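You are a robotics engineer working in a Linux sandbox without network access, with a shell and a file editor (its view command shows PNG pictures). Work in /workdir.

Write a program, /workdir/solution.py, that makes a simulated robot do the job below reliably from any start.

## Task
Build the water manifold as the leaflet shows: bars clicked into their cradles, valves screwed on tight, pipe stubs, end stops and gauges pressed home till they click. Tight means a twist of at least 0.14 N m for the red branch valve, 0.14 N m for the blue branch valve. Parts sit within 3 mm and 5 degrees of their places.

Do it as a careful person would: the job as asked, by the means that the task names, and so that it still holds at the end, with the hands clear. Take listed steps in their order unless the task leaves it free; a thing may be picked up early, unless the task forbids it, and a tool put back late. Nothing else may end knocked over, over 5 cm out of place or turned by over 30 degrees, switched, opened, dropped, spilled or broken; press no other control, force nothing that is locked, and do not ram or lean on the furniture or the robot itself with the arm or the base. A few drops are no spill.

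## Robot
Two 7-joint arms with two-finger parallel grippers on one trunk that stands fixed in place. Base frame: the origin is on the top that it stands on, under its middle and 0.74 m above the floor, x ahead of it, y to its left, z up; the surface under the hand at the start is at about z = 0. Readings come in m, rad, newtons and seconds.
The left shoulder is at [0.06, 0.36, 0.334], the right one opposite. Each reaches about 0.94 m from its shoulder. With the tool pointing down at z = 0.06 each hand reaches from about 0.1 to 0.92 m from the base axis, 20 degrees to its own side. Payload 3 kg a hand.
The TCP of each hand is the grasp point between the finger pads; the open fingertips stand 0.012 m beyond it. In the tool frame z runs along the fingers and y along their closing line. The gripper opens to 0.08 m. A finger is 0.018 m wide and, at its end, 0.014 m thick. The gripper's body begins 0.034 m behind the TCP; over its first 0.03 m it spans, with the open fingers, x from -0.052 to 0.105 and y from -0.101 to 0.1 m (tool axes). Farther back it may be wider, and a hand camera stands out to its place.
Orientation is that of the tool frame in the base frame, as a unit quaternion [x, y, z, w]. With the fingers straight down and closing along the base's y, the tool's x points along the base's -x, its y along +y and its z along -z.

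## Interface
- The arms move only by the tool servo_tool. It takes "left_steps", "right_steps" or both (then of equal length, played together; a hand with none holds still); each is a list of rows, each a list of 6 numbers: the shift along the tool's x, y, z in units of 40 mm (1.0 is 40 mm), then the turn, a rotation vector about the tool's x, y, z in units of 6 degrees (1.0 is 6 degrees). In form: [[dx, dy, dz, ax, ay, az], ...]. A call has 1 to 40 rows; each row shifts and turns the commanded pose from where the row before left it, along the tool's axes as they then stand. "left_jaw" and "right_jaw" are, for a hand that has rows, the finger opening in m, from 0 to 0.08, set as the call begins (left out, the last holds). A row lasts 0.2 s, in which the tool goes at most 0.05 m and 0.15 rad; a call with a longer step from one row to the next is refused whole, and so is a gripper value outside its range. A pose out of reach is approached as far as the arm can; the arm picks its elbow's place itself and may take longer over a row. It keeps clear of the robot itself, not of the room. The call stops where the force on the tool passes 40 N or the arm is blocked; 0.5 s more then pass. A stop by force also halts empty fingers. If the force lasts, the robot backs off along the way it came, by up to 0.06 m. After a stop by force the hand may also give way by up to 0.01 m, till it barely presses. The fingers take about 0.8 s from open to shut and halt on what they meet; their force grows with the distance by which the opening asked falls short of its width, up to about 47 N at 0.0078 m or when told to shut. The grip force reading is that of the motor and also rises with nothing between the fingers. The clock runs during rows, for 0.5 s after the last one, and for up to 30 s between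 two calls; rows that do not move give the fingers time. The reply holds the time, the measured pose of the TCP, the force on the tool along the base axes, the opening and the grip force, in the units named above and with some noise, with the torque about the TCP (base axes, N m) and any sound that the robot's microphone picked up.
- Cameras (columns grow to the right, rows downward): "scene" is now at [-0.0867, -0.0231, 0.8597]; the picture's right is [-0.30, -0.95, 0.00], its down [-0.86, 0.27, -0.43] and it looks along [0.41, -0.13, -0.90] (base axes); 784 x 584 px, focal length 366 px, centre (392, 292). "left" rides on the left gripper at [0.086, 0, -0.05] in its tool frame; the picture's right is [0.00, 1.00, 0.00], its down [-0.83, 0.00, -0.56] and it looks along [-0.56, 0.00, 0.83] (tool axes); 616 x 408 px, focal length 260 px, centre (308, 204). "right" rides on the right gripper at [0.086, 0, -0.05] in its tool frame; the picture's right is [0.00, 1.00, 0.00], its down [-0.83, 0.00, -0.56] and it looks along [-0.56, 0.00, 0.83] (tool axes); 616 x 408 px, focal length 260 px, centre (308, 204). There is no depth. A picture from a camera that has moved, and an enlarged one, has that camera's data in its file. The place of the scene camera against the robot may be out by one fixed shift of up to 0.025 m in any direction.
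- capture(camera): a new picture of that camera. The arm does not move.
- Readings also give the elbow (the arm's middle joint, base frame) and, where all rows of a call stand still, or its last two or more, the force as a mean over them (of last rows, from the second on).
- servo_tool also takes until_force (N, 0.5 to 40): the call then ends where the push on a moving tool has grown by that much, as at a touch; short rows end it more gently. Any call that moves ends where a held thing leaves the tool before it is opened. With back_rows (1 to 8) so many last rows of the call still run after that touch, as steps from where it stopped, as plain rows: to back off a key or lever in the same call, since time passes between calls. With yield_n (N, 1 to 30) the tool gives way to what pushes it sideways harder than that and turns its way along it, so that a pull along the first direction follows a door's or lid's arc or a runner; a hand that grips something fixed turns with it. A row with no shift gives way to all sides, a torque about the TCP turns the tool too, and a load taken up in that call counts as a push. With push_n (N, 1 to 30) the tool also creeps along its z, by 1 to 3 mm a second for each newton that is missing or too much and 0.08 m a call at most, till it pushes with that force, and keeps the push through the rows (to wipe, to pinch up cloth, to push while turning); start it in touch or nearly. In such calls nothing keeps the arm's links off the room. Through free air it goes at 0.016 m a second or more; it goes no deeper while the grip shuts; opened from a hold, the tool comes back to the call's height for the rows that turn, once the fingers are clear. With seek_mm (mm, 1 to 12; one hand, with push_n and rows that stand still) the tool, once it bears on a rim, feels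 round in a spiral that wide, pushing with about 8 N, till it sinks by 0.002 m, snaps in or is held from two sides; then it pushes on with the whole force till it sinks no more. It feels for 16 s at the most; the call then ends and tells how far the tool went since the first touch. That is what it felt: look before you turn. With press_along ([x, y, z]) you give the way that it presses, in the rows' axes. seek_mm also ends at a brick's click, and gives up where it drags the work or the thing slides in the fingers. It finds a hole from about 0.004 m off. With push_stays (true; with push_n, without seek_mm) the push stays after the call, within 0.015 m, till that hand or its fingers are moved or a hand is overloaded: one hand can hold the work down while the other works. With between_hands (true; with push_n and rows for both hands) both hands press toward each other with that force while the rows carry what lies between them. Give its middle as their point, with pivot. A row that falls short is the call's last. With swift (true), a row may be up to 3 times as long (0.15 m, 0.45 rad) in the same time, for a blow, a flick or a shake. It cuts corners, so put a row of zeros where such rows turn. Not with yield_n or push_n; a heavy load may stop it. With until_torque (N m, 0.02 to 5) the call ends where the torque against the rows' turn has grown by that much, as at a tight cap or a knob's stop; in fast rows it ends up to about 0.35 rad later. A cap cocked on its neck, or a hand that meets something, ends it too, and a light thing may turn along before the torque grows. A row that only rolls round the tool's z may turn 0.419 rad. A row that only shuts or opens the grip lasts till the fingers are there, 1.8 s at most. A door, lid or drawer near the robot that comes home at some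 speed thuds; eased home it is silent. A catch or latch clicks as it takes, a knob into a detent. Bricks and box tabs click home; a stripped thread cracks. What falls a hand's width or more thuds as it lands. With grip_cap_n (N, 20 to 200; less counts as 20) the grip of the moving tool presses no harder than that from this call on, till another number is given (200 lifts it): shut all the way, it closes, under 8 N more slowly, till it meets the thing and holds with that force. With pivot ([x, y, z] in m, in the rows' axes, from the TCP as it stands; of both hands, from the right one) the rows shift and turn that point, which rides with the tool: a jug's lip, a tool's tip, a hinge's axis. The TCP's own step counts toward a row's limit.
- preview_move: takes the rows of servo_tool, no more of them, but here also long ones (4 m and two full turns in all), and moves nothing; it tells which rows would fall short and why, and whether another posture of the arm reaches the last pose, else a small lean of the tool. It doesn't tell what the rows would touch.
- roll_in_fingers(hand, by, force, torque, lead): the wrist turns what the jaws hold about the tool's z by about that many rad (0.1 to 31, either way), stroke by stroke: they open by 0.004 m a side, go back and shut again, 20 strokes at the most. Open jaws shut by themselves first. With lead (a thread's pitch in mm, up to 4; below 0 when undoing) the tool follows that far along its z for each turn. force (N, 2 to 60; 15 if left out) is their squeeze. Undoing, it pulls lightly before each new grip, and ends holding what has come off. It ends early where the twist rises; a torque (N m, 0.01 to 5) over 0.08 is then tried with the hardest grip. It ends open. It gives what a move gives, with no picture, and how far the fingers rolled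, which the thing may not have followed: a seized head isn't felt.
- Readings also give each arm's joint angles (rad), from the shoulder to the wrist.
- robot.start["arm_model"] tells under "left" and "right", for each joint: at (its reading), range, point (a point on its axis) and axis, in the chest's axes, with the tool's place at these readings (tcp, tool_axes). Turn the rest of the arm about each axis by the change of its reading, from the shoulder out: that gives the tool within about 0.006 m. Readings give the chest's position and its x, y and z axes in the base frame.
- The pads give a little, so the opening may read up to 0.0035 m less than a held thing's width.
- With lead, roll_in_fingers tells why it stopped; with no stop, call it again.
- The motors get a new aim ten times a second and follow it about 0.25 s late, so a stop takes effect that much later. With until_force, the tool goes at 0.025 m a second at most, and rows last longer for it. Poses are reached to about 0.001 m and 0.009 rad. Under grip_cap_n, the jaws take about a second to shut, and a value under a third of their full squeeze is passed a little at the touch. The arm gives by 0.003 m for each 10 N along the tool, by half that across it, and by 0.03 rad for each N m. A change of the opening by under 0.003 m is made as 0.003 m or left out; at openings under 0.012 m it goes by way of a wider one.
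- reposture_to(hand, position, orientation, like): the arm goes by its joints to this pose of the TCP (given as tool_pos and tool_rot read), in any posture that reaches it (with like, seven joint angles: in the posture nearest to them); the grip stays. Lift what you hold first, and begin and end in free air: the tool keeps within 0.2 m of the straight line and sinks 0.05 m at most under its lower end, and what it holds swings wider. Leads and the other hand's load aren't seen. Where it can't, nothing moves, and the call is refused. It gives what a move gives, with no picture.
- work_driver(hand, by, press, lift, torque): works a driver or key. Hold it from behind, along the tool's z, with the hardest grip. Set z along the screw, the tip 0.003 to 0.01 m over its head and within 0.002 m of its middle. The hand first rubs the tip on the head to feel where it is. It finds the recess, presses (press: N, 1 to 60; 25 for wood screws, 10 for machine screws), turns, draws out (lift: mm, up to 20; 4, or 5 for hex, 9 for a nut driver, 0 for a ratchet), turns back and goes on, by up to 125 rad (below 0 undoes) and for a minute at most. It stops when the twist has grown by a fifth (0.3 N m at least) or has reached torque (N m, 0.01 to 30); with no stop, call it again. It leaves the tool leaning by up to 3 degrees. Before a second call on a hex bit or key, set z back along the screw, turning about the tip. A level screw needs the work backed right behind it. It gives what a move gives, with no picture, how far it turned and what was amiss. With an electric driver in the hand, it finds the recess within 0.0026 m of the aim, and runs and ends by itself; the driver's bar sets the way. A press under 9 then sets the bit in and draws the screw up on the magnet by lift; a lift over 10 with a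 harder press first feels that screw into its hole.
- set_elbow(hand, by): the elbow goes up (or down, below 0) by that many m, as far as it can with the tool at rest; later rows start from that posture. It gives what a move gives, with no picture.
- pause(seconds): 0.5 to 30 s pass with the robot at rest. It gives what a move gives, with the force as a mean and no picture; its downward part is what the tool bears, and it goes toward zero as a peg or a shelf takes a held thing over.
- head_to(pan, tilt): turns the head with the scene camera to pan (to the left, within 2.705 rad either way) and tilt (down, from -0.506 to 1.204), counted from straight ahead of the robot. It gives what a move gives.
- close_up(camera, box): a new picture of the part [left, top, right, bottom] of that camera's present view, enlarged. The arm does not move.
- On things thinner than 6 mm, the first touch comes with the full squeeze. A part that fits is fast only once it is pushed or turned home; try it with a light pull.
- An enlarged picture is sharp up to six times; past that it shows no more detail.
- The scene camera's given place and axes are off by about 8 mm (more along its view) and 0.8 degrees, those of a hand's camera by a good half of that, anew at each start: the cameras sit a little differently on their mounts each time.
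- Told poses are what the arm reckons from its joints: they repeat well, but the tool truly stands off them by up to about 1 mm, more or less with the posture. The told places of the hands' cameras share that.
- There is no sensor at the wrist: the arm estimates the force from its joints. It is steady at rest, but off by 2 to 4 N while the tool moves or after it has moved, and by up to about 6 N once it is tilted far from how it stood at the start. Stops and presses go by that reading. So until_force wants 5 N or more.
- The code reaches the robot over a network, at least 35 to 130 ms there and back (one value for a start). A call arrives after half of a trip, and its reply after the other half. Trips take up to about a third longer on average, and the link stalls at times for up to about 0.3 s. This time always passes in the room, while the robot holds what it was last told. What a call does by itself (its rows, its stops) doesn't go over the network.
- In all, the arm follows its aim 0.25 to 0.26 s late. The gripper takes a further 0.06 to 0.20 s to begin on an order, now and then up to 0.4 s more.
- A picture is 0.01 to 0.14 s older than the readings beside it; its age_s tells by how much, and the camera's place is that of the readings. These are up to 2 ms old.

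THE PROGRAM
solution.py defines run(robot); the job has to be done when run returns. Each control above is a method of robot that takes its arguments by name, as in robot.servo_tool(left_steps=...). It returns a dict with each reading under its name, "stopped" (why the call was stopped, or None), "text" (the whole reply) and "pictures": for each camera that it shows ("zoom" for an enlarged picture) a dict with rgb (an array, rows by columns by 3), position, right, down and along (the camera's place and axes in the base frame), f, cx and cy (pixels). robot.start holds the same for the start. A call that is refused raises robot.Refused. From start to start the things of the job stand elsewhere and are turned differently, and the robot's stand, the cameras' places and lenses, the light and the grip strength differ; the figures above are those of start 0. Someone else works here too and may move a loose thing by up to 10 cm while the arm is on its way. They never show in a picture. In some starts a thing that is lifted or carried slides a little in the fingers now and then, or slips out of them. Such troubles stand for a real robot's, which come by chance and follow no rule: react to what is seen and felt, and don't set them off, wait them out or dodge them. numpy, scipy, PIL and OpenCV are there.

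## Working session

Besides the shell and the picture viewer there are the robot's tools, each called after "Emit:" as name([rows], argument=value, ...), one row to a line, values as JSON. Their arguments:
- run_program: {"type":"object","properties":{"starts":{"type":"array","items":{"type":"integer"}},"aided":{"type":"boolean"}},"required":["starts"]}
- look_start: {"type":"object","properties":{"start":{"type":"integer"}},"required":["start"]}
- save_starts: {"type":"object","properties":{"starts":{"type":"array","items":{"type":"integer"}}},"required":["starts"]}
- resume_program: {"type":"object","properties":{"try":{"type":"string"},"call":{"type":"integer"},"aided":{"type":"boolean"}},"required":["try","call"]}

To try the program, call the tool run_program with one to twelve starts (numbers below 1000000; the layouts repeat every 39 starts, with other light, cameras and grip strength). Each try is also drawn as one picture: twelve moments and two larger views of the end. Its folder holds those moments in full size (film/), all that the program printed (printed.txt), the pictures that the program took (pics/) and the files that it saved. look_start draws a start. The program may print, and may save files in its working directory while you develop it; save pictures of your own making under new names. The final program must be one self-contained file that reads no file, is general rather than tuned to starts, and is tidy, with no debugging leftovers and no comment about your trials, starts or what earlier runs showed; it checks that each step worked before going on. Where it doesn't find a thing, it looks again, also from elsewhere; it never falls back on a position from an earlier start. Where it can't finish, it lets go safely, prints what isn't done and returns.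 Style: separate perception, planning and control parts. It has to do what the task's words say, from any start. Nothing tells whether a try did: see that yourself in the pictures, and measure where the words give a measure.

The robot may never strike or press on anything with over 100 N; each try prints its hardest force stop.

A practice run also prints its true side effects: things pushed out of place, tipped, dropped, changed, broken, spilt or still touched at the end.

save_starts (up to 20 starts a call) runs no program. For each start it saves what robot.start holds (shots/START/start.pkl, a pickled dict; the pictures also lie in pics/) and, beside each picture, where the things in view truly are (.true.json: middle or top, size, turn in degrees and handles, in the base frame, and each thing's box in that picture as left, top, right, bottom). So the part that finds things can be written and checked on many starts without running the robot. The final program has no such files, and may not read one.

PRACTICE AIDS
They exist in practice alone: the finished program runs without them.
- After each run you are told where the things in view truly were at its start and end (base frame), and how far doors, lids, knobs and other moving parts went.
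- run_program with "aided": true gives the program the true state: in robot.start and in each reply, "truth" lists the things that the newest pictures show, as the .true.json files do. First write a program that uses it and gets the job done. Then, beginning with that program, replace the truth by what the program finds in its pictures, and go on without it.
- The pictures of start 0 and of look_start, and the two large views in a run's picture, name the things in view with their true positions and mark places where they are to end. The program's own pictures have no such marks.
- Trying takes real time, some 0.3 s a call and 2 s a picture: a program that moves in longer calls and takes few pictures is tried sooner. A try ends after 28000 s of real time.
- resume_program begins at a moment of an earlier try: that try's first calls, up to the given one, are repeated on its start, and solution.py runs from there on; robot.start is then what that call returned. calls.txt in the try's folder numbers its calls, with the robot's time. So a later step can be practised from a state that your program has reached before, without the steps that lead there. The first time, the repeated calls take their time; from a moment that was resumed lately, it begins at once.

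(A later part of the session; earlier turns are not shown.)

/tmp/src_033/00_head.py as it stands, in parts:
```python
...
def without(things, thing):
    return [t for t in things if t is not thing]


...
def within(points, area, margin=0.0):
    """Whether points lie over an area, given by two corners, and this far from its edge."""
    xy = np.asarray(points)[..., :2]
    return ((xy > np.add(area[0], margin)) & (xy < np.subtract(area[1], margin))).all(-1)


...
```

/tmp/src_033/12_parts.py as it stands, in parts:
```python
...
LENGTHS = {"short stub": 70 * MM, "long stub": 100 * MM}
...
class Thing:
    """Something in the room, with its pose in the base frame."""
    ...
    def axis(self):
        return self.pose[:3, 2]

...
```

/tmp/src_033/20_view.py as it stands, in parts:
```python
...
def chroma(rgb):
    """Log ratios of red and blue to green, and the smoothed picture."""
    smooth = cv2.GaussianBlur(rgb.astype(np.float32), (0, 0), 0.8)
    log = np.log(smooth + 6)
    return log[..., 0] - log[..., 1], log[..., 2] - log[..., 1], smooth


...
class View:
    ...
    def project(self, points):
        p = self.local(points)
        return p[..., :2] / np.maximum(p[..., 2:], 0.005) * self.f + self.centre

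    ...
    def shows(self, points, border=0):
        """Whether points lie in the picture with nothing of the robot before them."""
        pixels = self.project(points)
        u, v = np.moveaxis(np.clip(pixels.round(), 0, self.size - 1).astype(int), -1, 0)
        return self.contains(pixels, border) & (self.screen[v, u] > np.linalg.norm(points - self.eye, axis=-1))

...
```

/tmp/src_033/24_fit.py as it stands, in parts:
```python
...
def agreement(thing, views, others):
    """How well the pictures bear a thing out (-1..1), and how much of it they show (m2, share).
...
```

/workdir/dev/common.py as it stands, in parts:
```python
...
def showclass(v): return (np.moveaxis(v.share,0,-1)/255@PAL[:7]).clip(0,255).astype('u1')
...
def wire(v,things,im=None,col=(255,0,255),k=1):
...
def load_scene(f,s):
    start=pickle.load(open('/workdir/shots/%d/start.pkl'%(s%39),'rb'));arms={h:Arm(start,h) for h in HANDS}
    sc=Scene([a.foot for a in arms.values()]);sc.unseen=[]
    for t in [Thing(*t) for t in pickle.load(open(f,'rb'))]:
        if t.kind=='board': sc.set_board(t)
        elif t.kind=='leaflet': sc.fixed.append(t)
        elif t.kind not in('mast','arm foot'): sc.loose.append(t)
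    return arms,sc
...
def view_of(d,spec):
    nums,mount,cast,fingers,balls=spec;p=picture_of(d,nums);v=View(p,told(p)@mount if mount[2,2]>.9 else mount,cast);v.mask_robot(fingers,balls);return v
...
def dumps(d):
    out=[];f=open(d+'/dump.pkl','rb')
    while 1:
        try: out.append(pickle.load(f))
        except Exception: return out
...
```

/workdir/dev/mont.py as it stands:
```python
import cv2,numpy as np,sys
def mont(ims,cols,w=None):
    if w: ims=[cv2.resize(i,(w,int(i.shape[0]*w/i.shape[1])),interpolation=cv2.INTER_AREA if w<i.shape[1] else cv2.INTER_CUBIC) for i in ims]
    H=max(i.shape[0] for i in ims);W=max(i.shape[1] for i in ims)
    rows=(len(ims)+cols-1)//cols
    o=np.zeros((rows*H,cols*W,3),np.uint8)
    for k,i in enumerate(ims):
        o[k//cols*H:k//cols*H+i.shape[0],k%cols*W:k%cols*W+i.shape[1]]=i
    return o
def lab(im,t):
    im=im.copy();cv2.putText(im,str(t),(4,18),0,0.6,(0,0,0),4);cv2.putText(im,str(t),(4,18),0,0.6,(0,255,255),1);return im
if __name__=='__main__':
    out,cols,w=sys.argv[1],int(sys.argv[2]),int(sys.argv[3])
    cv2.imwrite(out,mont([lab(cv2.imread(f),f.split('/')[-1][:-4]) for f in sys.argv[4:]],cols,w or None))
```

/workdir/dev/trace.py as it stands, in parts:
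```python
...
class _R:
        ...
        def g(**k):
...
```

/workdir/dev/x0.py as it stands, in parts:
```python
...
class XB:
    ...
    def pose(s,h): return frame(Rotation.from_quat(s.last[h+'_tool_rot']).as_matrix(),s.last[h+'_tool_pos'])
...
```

```bash
cd /workdir && cat > dev/t_rk.py <<'EOF'
from common import *
ims=[]
for s,n in ((6,968),(15,821),(0,1269),(1,827),(17,1289),(13,1521),(21,1647)):
    d='runs/033_start%d'%s
    tag,_,specs,things,extra=[x for x in dumps(d) if x[0]=='update' and x[1]==n][0]
    views=[view_of(d,p) for p in specs];things=[Thing(*t) for t in things]
    print(s,n,'survey:',[(str(t),(t.middle*1e3).round().tolist()[:2]) for t in load_scene(d+'/scene.pkl',s)[1].loose if t.racked])
    near=[t for t in things if t.kind in LENGTHS and t.axis[2]>.9 and t.pose[2,3]<.02 and within(t.middle,extra[0][:2]+np.array([[-extra[1]],[extra[1]]]))]
    for t in near:
        o=without(things,t)
        print('   ',t,t.middle,[(k,np.round(np.array(agreement(Thing(k,t.colour,t.pose),views,o))*(1,1e6,1),2).tolist()) for k in LENGTHS])
    ims.append(cv2.resize(wire(views[0],near),(616,408)))
ims.append(ims[0]*0)
cv2.imwrite('v/a.png',np.vstack([np.hstack(ims[i:i+2]) for i in range(0,8,2)]))
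EOF
timeout 500 python3 dev/t_rk.py
```

```text
6 968 survey: [('red long stub', [379.0, 155.0]), ('red long stub', [380.0, 275.0]), ('red short stub', [379.0, 215.0]), ('blue long stub', [407.0, -494.0]), ('blue short stub', [406.0, -374.0]), ('blue short stub', [406.0, -434.0])]
    red long stub [0.379 0.155 0.055] [('short stub', [0.91, 1333.36, 0.82]), ('long stub', [0.53, 2078.99, 0.89])]
    red long stub [0.38  0.275 0.055] [('short stub', [0.91, 1754.31, 0.81]), ('long stub', [0.93, 2776.57, 0.89])]
    red short stub [0.379 0.215 0.04 ] [('short stub', [0.89, 1405.51, 0.82]), ('long stub', [0.5, 2255.18, 0.9])]
15 821 survey: [('red long stub', [420.0, 226.0]), ('red short stub', [415.0, 166.0]), ('red long stub', [410.0, 106.0]), ('blue long stub', [378.0, -428.0]), ('blue short stub', [355.0, -311.0]), ('blue short stub', [366.0, -370.0])]
    red long stub [0.42  0.226 0.055] [('short stub', [0.78, 931.64, 0.77]), ('long stub', [0.85, 1338.58, 0.75])]
    red short stub [0.415 0.166 0.04 ] [('short stub', [0.95, 3089.51, 0.88]), ('long stub', [0.86, 3991.54, 0.81])]
0 1269 survey: [('red long stub', [387.0, 161.0]), ('red long stub', [373.0, 219.0]), ('red short stub', [402.0, 103.0]), ('blue long stub', [421.0, -539.0]), ('blue short stub', [424.0, -419.0]), ('blue short stub', [423.0, -479.0])]
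    red long stub [0.387 0.161 0.055] [('short stub', [0.95, 750.93, 0.9]), ('long stub', [0.61, 1116.14, 0.96])]
    red short stub [0.402 0.103 0.04 ] [('short stub', [0.97, 1166.06, 0.85]), ('long stub', [0.41, 1926.03, 0.92])]
1 827 survey: [('blue long stub', [325.0, -564.0]), ('blue short stub', [332.0, -504.0]), ('blue short stub', [339.0, -445.0]), ('red long stub', [421.0, 3.0]), ('red long stub', [417.0, 123.0]), ('red short stub', [419.0, 63.0])]
    red long stub [0.421 0.003 0.055] [('short stub', [0.92, 2641.22, 0.88]), ('long stub', [0.36, 4530.98, 0.88])]
    red long stub [0.417 0.123 0.055] [('short stub', [0.89, 1385.59, 0.9]), ('long stub', [0.88, 2309.64, 0.96])]
    red short stub [0.419 0.063 0.04 ] [('short stub', [0.79, 507.97, 0.98]), ('long stub', [0.37, 598.82, 0.99])]
17 1289 survey: [('red long stub', [325.0, 179.0]), ('red short stub', [350.0, 125.0]), ('red short stub', [376.0, 70.0]), ('blue long stub', [410.0, -489.0]), ('blue short stub', [354.0, -382.0]), ('blue short stub', [382.0, -436.0])]
    red short stub [0.35  0.125 0.04 ] [('short stub', [0.94, 1647.09, 0.79]), ('long stub', [0.93, 1808.24, 0.49])]
    red short stub [0.376 0.07  0.04 ] [('short stub', [0.93, 1172.09, 0.85]), ('long stub', [0.35, 1932.04, 0.92])]
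13 1521 survey: [('blue long stub', [338.0, -600.0]), ('blue short stub', [349.0, -541.0]), ('blue short stub', [361.0, -482.0]), ('red short stub', [408.0, 8.0]), ('red short stub', [385.0, 63.0]), ('red long stub', [361.0, 118.0])]
    blue short stub [ 0.36  -0.483  0.04 ] [('short stub', [-0.01, 592.89, 0.94]), ('long stub', [-0.2, 871.29, 0.98])]
    blue long stub [ 0.337 -0.601  0.055] [('short stub', [0.62, 2449.07, 0.87]), ('long stub', [0.71, 3955.93, 0.86])]
    blue short stub [ 0.348 -0.542  0.04 ] [('short stub', [0.03, 757.0, 0.91]), ('long stub', [-0.06, 1175.89, 0.97])]
21 1647 survey: [('red short stub', [373.0, 513.0]), ('red short stub', [392.0, 570.0]), ('red long stub', [411.0, 627.0]), ('blue long stub', [413.0, -72.0]), ('blue short stub', [413.0, -12.0]), ('blue short stub', [414.0, 48.0])]
    red long stub [0.339 0.762 0.05 ] [('short stub', [0.95, 1340.13, 1.0]), ('long stub', [0.95, 1959.99, 1.0])]
```

View /workdir/v/a.png

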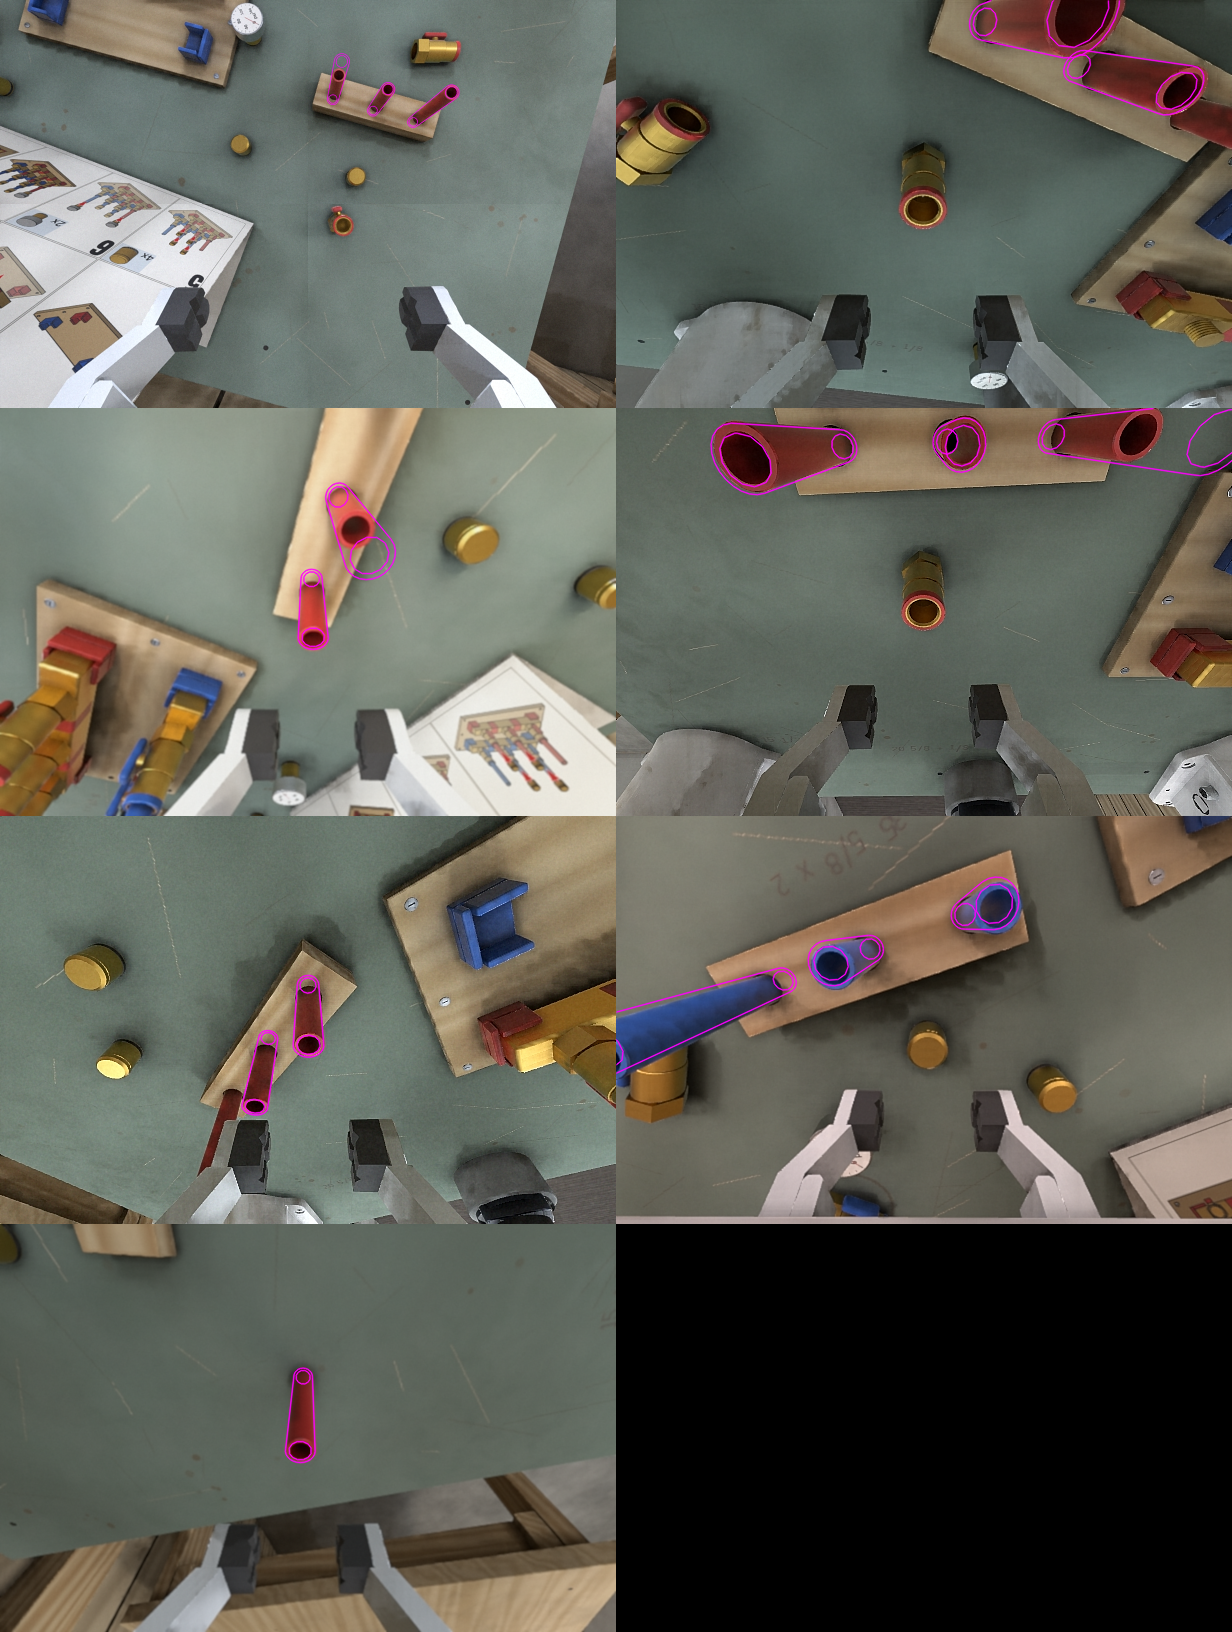

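```bash
cd /workdir && sed -n 1,62p src/20_view.py; sed -n 92,130p src/24_fit.py; cat > dev/t_c.py <<'EOF'
from common import *
d='runs/033_start13'
tag,_,specs,things,extra=[x for x in dumps(d) if x[0]=='update' and x[1]==1521][0]
v=view_of(d,specs[0]);print(specs[0][2])
for p in ((235,150),(250,140),(370,100),(385,72),(60,215),(215,152),(400,300),(300,120)):
    print(p,v.rgb[p[1],p[0]],chroma(v.rgb[p[1]:p[1]+1,p[0]:p[0]+1]),v.share[:,p[1],p[0]])
cv2.imwrite('v/a.png',np.hstack([v.rgb[...,::-1],showclass(v)]))
EOF
python3 dev/t_c.py
```

```text
# ======================================================================================
# Perception: pictures
# ======================================================================================

def soft(x):
    return np.clip(0.5 + x, 0, 1)


def chroma(rgb):
    """Log ratios of red and blue to green, and the smoothed picture."""
    smooth = cv2.GaussianBlur(rgb.astype(np.float32), (0, 0), 0.8)
    log = np.log(smooth + 6)
    return log[..., 0] - log[..., 1], log[..., 2] - log[..., 1], smooth


def colour_cast(pictures):
    """How much greener than usual a camera shows the bench top."""
    found = []
    for picture in pictures:
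        r, b, _ = chroma(picture["rgb"])
        green = -r - 0.6 * b
        found.append(green[(green > 0.085) & (r < 0.0) & (np.abs(b + 0.08) < 0.15)])
    found = np.concatenate(found)
    return float(np.median(found)) - 0.155 if len(found) > 2000 else 0.0


def classify(rgb, cast):
    """The share of each colour class in each pixel; glare may be brass as well as wood."""
    r, b, smooth = chroma(rgb)
    r, b, level = r + 0.6 * cast, b + 0.66 * cast, smooth.mean(-1) + 6
    glare = soft((smooth[..., :2].min(-1) - 228) / 20)
    share = np.zeros((7,) + r.shape, np.float32)
    rest = np.ones_like(r)
    for colour, evidence in ((RED, (r + 0.3 * b - 0.32) / 0.16), (BLUE, (b - 0.5 * r - 0.36) / 0.2),
                             (BRASS, (0.5 * r - b - 0.45 * np.maximum(r, 0) - 0.43) / 0.1),
                             (BENCH, (-r - 0.6 * b - 0.07 - 0.4 * glare) / 0.06), (WOOD, (r - b - 0.2) / 0.1)):
        share[colour] = rest * soft(evidence)
        rest = rest - share[colour]
    share[BRASS] += glare * share[WOOD]
    small = [cv2.resize(m, None, fx=0.125, fy=0.125, interpolation=cv2.INTER_AREA)
             for m in (share[BENCH] * level, share[BENCH])]
    lit, weight = (cv2.GaussianBlur(m, (0, 0), len(m) / 8) + 0.02 * m.mean() for m in small)
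    bench = cv2.resize((lit + 0.01) / (weight + 1e-4), r.shape[::-1])
    share[WHITE] = rest * np.maximum(soft((level / bench - 1.2) / 0.4), glare)
    share[GREY] = rest - share[WHITE]
    return share


class View:
    """A picture, with the pose of its camera."""

    def __init__(self, picture, pose, cast=0.0):
        self.pose = pose
        self.f, self.centre = picture["f"], np.array([picture["cx"], picture["cy"]]) - 0.5
        self.rgb = picture["rgb"]
        self.share = (255 * classify(self.rgb, cast)).clip(0, 255).round().astype(np.uint8)
        self.size = np.array(self.rgb.shape[1::-1])
        self.screen = np.full(self.rgb.shape[:2], np.inf, np.float32)

    @property
            state += spread * np.linalg.solve(J.T @ (J * w[:, None]) + np.eye(7), J.T @ (w * (misfit - state[6])) - scaled)
            thing.pose = anchor @ twist(state[:6]) @ inverse(anchor) @ start
            support = float((weight > 0.03).mean())
    return support


def fit_on_bench(thing, views, others, reaches=(6 * MM, 3 * MM, 1.5 * MM)):
    """Fits a thing that can only slide and turn on a level surface."""
    round_ = thing.kind in ROUND and abs(thing.axis[2]) > 0.99
    spread = (0.01, 0.01, 0, 0, 0, 0 if round_ else 0.2)
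    return fit(thing, views, others, frame(p=thing.middle), spread, reaches)


def fit_freely(thing, views, others):
    """Fits a thing that may lie anyhow to views from several sides."""
    return fit(thing, views, others, frame(p=thing.middle), (0.01, 0.01, 0.01, 0.3, 0.3, 0.3), FROM_AFAR)


def fit_in_hand(thing, tool, width, views, others):
    """Fits a held thing, which may have slid or turned between the pads; gives the share of borders found."""
    closing = tool[:3, 1]
    along = unit(np.cross(np.cross(closing, thing.axis if abs(thing.axis @ closing) < 0.7 else tool[:3, 2]), closing))
    anchor = frame(np.c_[np.cross(closing, along), closing, along], tool[:3, 3])
    swivels = thing.kind == "valve" or (thing.kind == "bar" and width < BAR_TOP - 4 * MM)
    roll, start = 0.15 if swivels else 0.01 * (thing.kind == "bar"), thing.pose
    best = fit(thing, views, others, anchor, (1 * MM, 0.5 * MM, 0.7 * MM, 0.002, 0.004, roll))
    for turn in np.array([0, 15, -15] if swivels else [0]) * DEG:
        slipped = Thing(thing.kind, thing.colour, spin(along, turn, tool[:3, 3]) @ start)
        support = fit(slipped, views, others, anchor, (4 * MM, 1 * MM, 5 * MM, 0.01, 0.15, roll), FROM_AFAR)
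        if support > best + 0.05:
            thing.pose, best = slipped.pose, support
    return best


# Borders of light and dark at a finger's pad (mm, y from its face): two ends, a count, and the way to the dark side.
PAD_BORDERS = [((8.75, 9.45, -4.5), (8.75, 9.35, 9), 16, -EY), ((8.75, 1.5, 10.55), (8.75, 8.5, 10.55), 6, -EZ),
               ((8.75, 10.5, 10.55), (8.75, 13, 10.55), 3, EZ), ((-8.75, 1.5, -5.95), (-8.75, 7.5, -5.95), 6, EZ)]


0.0
(235, 150) [ 75  94 151] (array([[-0.211]], dtype=float32), array([[0.451]], dtype=float32), array([[[ 75.,  94., 151.]]], dtype=float32)) [  0   0   0   0 255   0   0]
(250, 140) [ 82  75 101] (array([[0.083]], dtype=float32), array([[0.278]], dtype=float32), array([[[ 82.,  75., 101.]]], dtype=float32)) [  0   0   0   0   0 157  98]
(370, 100) [48 43 55] (array([[0.097]], dtype=float32), array([[0.219]], dtype=float32), array([[[48., 43., 55.]]], dtype=float32)) [  0   0   0   0   0   0 255]
(385, 72) [ 73  97 157] (array([[-0.265]], dtype=float32), array([[0.459]], dtype=float32), array([[[ 73.,  97., 157.]]], dtype=float32)) [  0   0   0   0 255   0   0]
(60, 215) [ 37  57 102] (array([[-0.382]], dtype=float32), array([[0.539]], dtype=float32), array([[[ 37.,  57., 102.]]], dtype=float32)) [  0   0   0   0 255   0   0]
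(215, 152) [11 17 36] (array([[-0.302]], dtype=float32), array([[0.602]], dtype=float32), array([[[11., 17., 36.]]], dtype=float32)) [  0   0   0   0 255   0   0]
(400, 300) [221 202 203] (array([[0.087]], dtype=float32), array([[0.005]], dtype=float32), array([[[221., 202., 203.]]], dtype=float32)) [  0   0   0   0   0 255   0]
(300, 120) [148 109  80] (array([[0.292]], dtype=float32), array([[-0.291]], dtype=float32), array([[[148., 109.,  80.]]], dtype=float32)) [  0 255   0   0   0   0   0]
```

View /workdir/v/a.png

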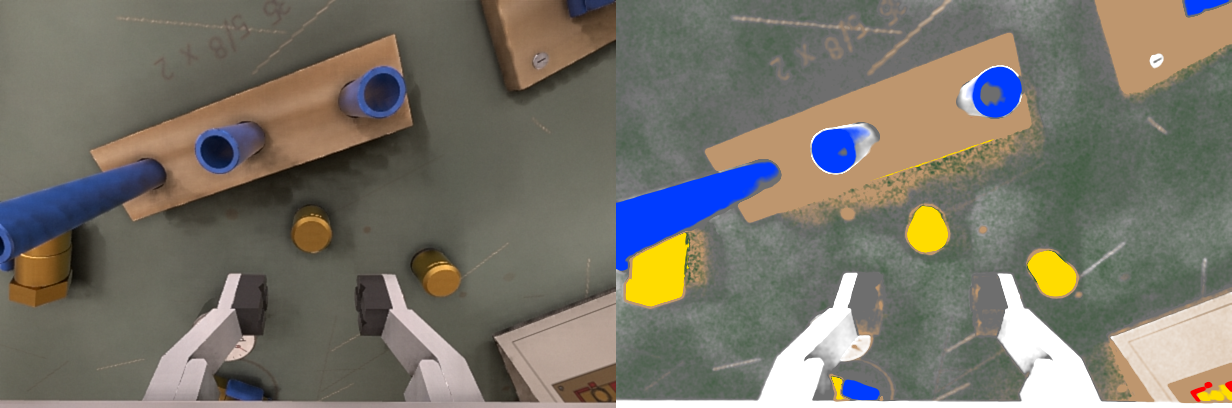

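```bash
cd /workdir && cat > dev/t_c.py <<'EOF'
from common import *
for d in sorted(glob.glob('runs/03[023]_start*')):
    if not os.path.exists(d+'/dump.pkl'): continue
    D=dumps(d)
    if not D: continue
    tag,_,specs,things,extra=D[0];out=[]
    board=[Thing(*t) for t in things if t[0]=='board'][0]
    for cast in dict.fromkeys(s[2] for s in specs):
        G=[];A=[]
        for sp in [s for s in specs if s[2]==cast][:3]:
            v=view_of(d,sp);P=np.stack(np.meshgrid(np.arange(.15,.48,.004),board.pose[1,3]+np.r_[np.arange(-.6,-.2,.004),np.arange(.2,.6,.004)],[0]),-1).reshape(-1,3)
            u=v.project(P[v.shows(P)]).astype(int);r,b,_=chroma(v.rgb);G.append(np.c_[r[u[:,1],u[:,0]],b[u[:,1],u[:,0]]]);A.append(np.c_[r[::3,::3].ravel(),b[::3,::3].ravel()])
        r,b=np.median(np.concatenate(G),0);A=np.concatenate(A);g=-A[:,0]-.6*A[:,1];g=g[np.abs(A[:,1]+.08)<.15]
        top=np.percentile(g,90);est=np.median(g[g>top-.08])-.155
        out.append('cast %+.3f true %+.3f (r%+.2f b%+.2f) new %+.3f'%(cast,-r-.6*b-.155,r,b,est))
    print(d[5:],*out,sep=' | ',flush=True)
EOF
timeout 550 python3 dev/t_c.py; grep -n "LIKENESS =" -A8 src/*.py | head -14;  grep -n "TELLING =" src/*.py
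```

```text
030_start0 | cast -0.026 true -0.040 (r-0.06 b-0.10) new -0.026 | cast -0.035 true -0.042 (r-0.07 b-0.07) new -0.035
030_start1 | cast -0.008 true -0.011 (r-0.09 b-0.09) new -0.007 | cast -0.026 true -0.028 (r-0.08 b-0.08) new -0.026
030_start12 | cast +0.035 true +0.029 (r-0.16 b-0.04) new +0.035 | cast +0.019 true +0.013 (r-0.10 b-0.12) new +0.019
030_start13 | cast -0.019 true -0.022 (r-0.09 b-0.08) new -0.019 | cast +0.000 true -0.100 (r+0.01 b-0.11) new -0.097
030_start16 | cast -0.050 true -0.199 (r+0.19 b-0.24) new -0.050 | cast -0.007 true -0.015 (r-0.08 b-0.09) new -0.007
030_start19 | cast +0.038 true +0.034 (r-0.14 b-0.09) new +0.039 | cast -0.010 true -0.016 (r-0.08 b-0.11) new -0.010
030_start2 | cast +0.012 true +0.009 (r-0.12 b-0.07) new +0.013 | cast -0.001 true -0.007 (r-0.11 b-0.07) new -0.001
030_start26 | cast +0.007 true -0.005 (r-0.12 b-0.05) new +0.006 | cast +0.016 true +0.011 (r-0.15 b-0.03) new +0.015
030_start3 | cast -0.011 true -0.016 (r-0.10 b-0.06) new -0.011 | cast +0.016 true +0.012 (r-0.13 b-0.06) new +0.016
030_start31 | cast +0.021 true -0.129 (r+0.13 b-0.27) new +0.021 | cast -0.020 true -0.024 (r-0.06 b-0.12) new -0.020
030_start6 | cast -0.027 true -0.031 (r-0.10 b-0.04) new -0.027 | cast -0.060 true -0.068 (r-0.05 b-0.07) new -0.063
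030_start9 | cast +0.036 true +0.031 (r-0.12 b-0.11) new +0.036 | cast +0.029 true +0.024 (r-0.12 b-0.11) new +0.029
032_start0 | cast -0.026 true -0.040 (r-0.05 b-0.10) new -0.027 | cast -0.035 true -0.042 (r-0.07 b-0.07) new -0.035
032_start1 | cast -0.008 true -0.011 (r-0.09 b-0.09) new -0.007 | cast -0.026 true -0.028 (r-0.08 b-0.08) new -0.026
032_start10 | cast -0.020 true -0.028 (r-0.07 b-0.09) new -0.020 | cast +0.003 true -0.002 (r-0.13 b-0.05) new +0.003
032_start13 | cast -0.019 true -0.022 (r-0.09 b-0.08) new -0.019 | cast +0.000 true -0.100 (r+0.01 b-0.11) new -0.097
032_start16 | cast -0.053 true -0.060 (r-0.03 b-0.11) new -0.054 | cast -0.005 true -0.009 (r-0.11 b-0.07) new -0.006
032_start2 | cast +0.012 true +0.009 (r-0.12 b-0.07) new +0.013 | cast -0.001 true -0.006 (r-0.11 b-0.07) new -0.001
032_start21 | cast -0.010 true -0.015 (r-0.08 b-0.09) new -0.010 | cast -0.015 true -0.019 (r-0.10 b-0.06) new -0.014
032_start3 | cast -0.011 true -0.016 (r-0.10 b-0.06) new -0.011 | cast +0.016 true +0.013 (r-0.13 b-0.06) new +0.017
032_start31 | cast +0.016 true +0.012 (r-0.09 b-0.13) new +0.016 | cast -0.020 true -0.025 (r-0.07 b-0.10) new -0.021
032_start4 | cast +0.066 true +0.066 (r-0.14 b-0.13) new +0.076 | cast -0.007 true -0.009 (r-0.12 b-0.05) new -0.007
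032_start5 | cast +0.005 true -0.004 (r-0.09 b-0.11) new +0.005 | cast -0.010 true -0.015 (r-0.10 b-0.07) new -0.010
032_start7 | cast +0.005 true -0.004 (r-0.08 b-0.12) new +0.005 | cast -0.027 true -0.033 (r-0.09 b-0.05) new -0.027
033_start0 | cast -0.026 true -0.040 (r-0.05 b-0.10) new -0.026 | cast -0.035 true -0.042 (r-0.07 b-0.07) new -0.035
033_start1 | cast -0.008 true -0.012 (r-0.09 b-0.09) new -0.008 | cast -0.026 true -0.028 (r-0.08 b-0.08) new -0.026
033_start10 | cast -0.021 true -0.028 (r-0.07 b-0.09) new -0.021 | cast +0.003 true -0.003 (r-0.12 b-0.05) new +0.003
033_start13 | cast -0.019 true -0.023 (r-0.08 b-0.08) new -0.019 | cast +0.000 true -0.100 (r+0.01 b-0.11) new -0.097
033_start15 | cast +0.039 true +0.034 (r-0.15 b-0.07) new +0.039 | cast +0.029 true +0.023 (r-0.15 b-0.05) new +0.029
033_start17 | cast +0.017 true +0.017 (r-0.11 b-0.10) new +0.018 | cast +0.021 true +0.018 (r-0.14 b-0.06) new +0.021
033_start18 | cast -0.004 true -0.014 (r-0.12 b-0.04) new -0.005 | cast +0.034 true +0.029 (r-0.14 b-0.08) new +0.034
033_start2 | cast +0.013 true +0.009 (r-0.12 b-0.07) new +0.013 | cast -0.001 true -0.006 (r-0.11 b-0.07) new -0.001
033_start20 | cast -0.017 true -0.024 (r-0.08 b-0.09) new -0.017 | cast +0.016 true +0.011 (r-0.15 b-0.03) new +0.016
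033_start21 | cast -0.009 true -0.014 (r-0.09 b-0.09) new -0.009 | cast -0.015 true -0.020 (r-0.10 b-0.07) new -0.015
033_start22 | cast -0.037 true -0.040 (r-0.10 b-0.02) new -0.037 | cast -0.011 true -0.012 (r-0.12 b-0.03) new -0.010
033_start6 | cast -0.027 true -0.031 (r-0.10 b-0.04) new -0.027 | cast -0.060 true -0.068 (r-0.05 b-0.07) new -0.063
src/24_fit.py:165:LIKENESS = np.array([[1, -1, -1, -1, -1, -1, 0],
src/24_fit.py-166-                     [-1, 1, 0, 0, 0, 0, 0],
src/24_fit.py-167-                     [-1, 0, 1, -0.7, -1, -0.3, -0.2],
src/24_fit.py-168-                     [-1, 0, -0.7, 1, -1, -0.5, -0.3],
src/24_fit.py-169-                     [-1, -1, -1, -1, 1, -0.5, -0.3],
src/24_fit.py-170-                     [-1, -1, -1, -1, -1, 1, 0.2],
src/24_fit.py-171-                     [0, 0, 0, 0, 0, 0, 0],
src/24_fit.py-172-                     [0, 0, 0, 0, 0, 0, 0]], np.float32)
src/24_fit.py-173-TELLING = np.array([0, 1, 1, 2.5, 2.5, 1, 0, 0], np.float32)  # the weight of each colour
src/24_fit.py:173:TELLING = np.array([0, 1, 1, 2.5, 2.5, 1, 0, 0], np.float32)  # the weight of each colour
```

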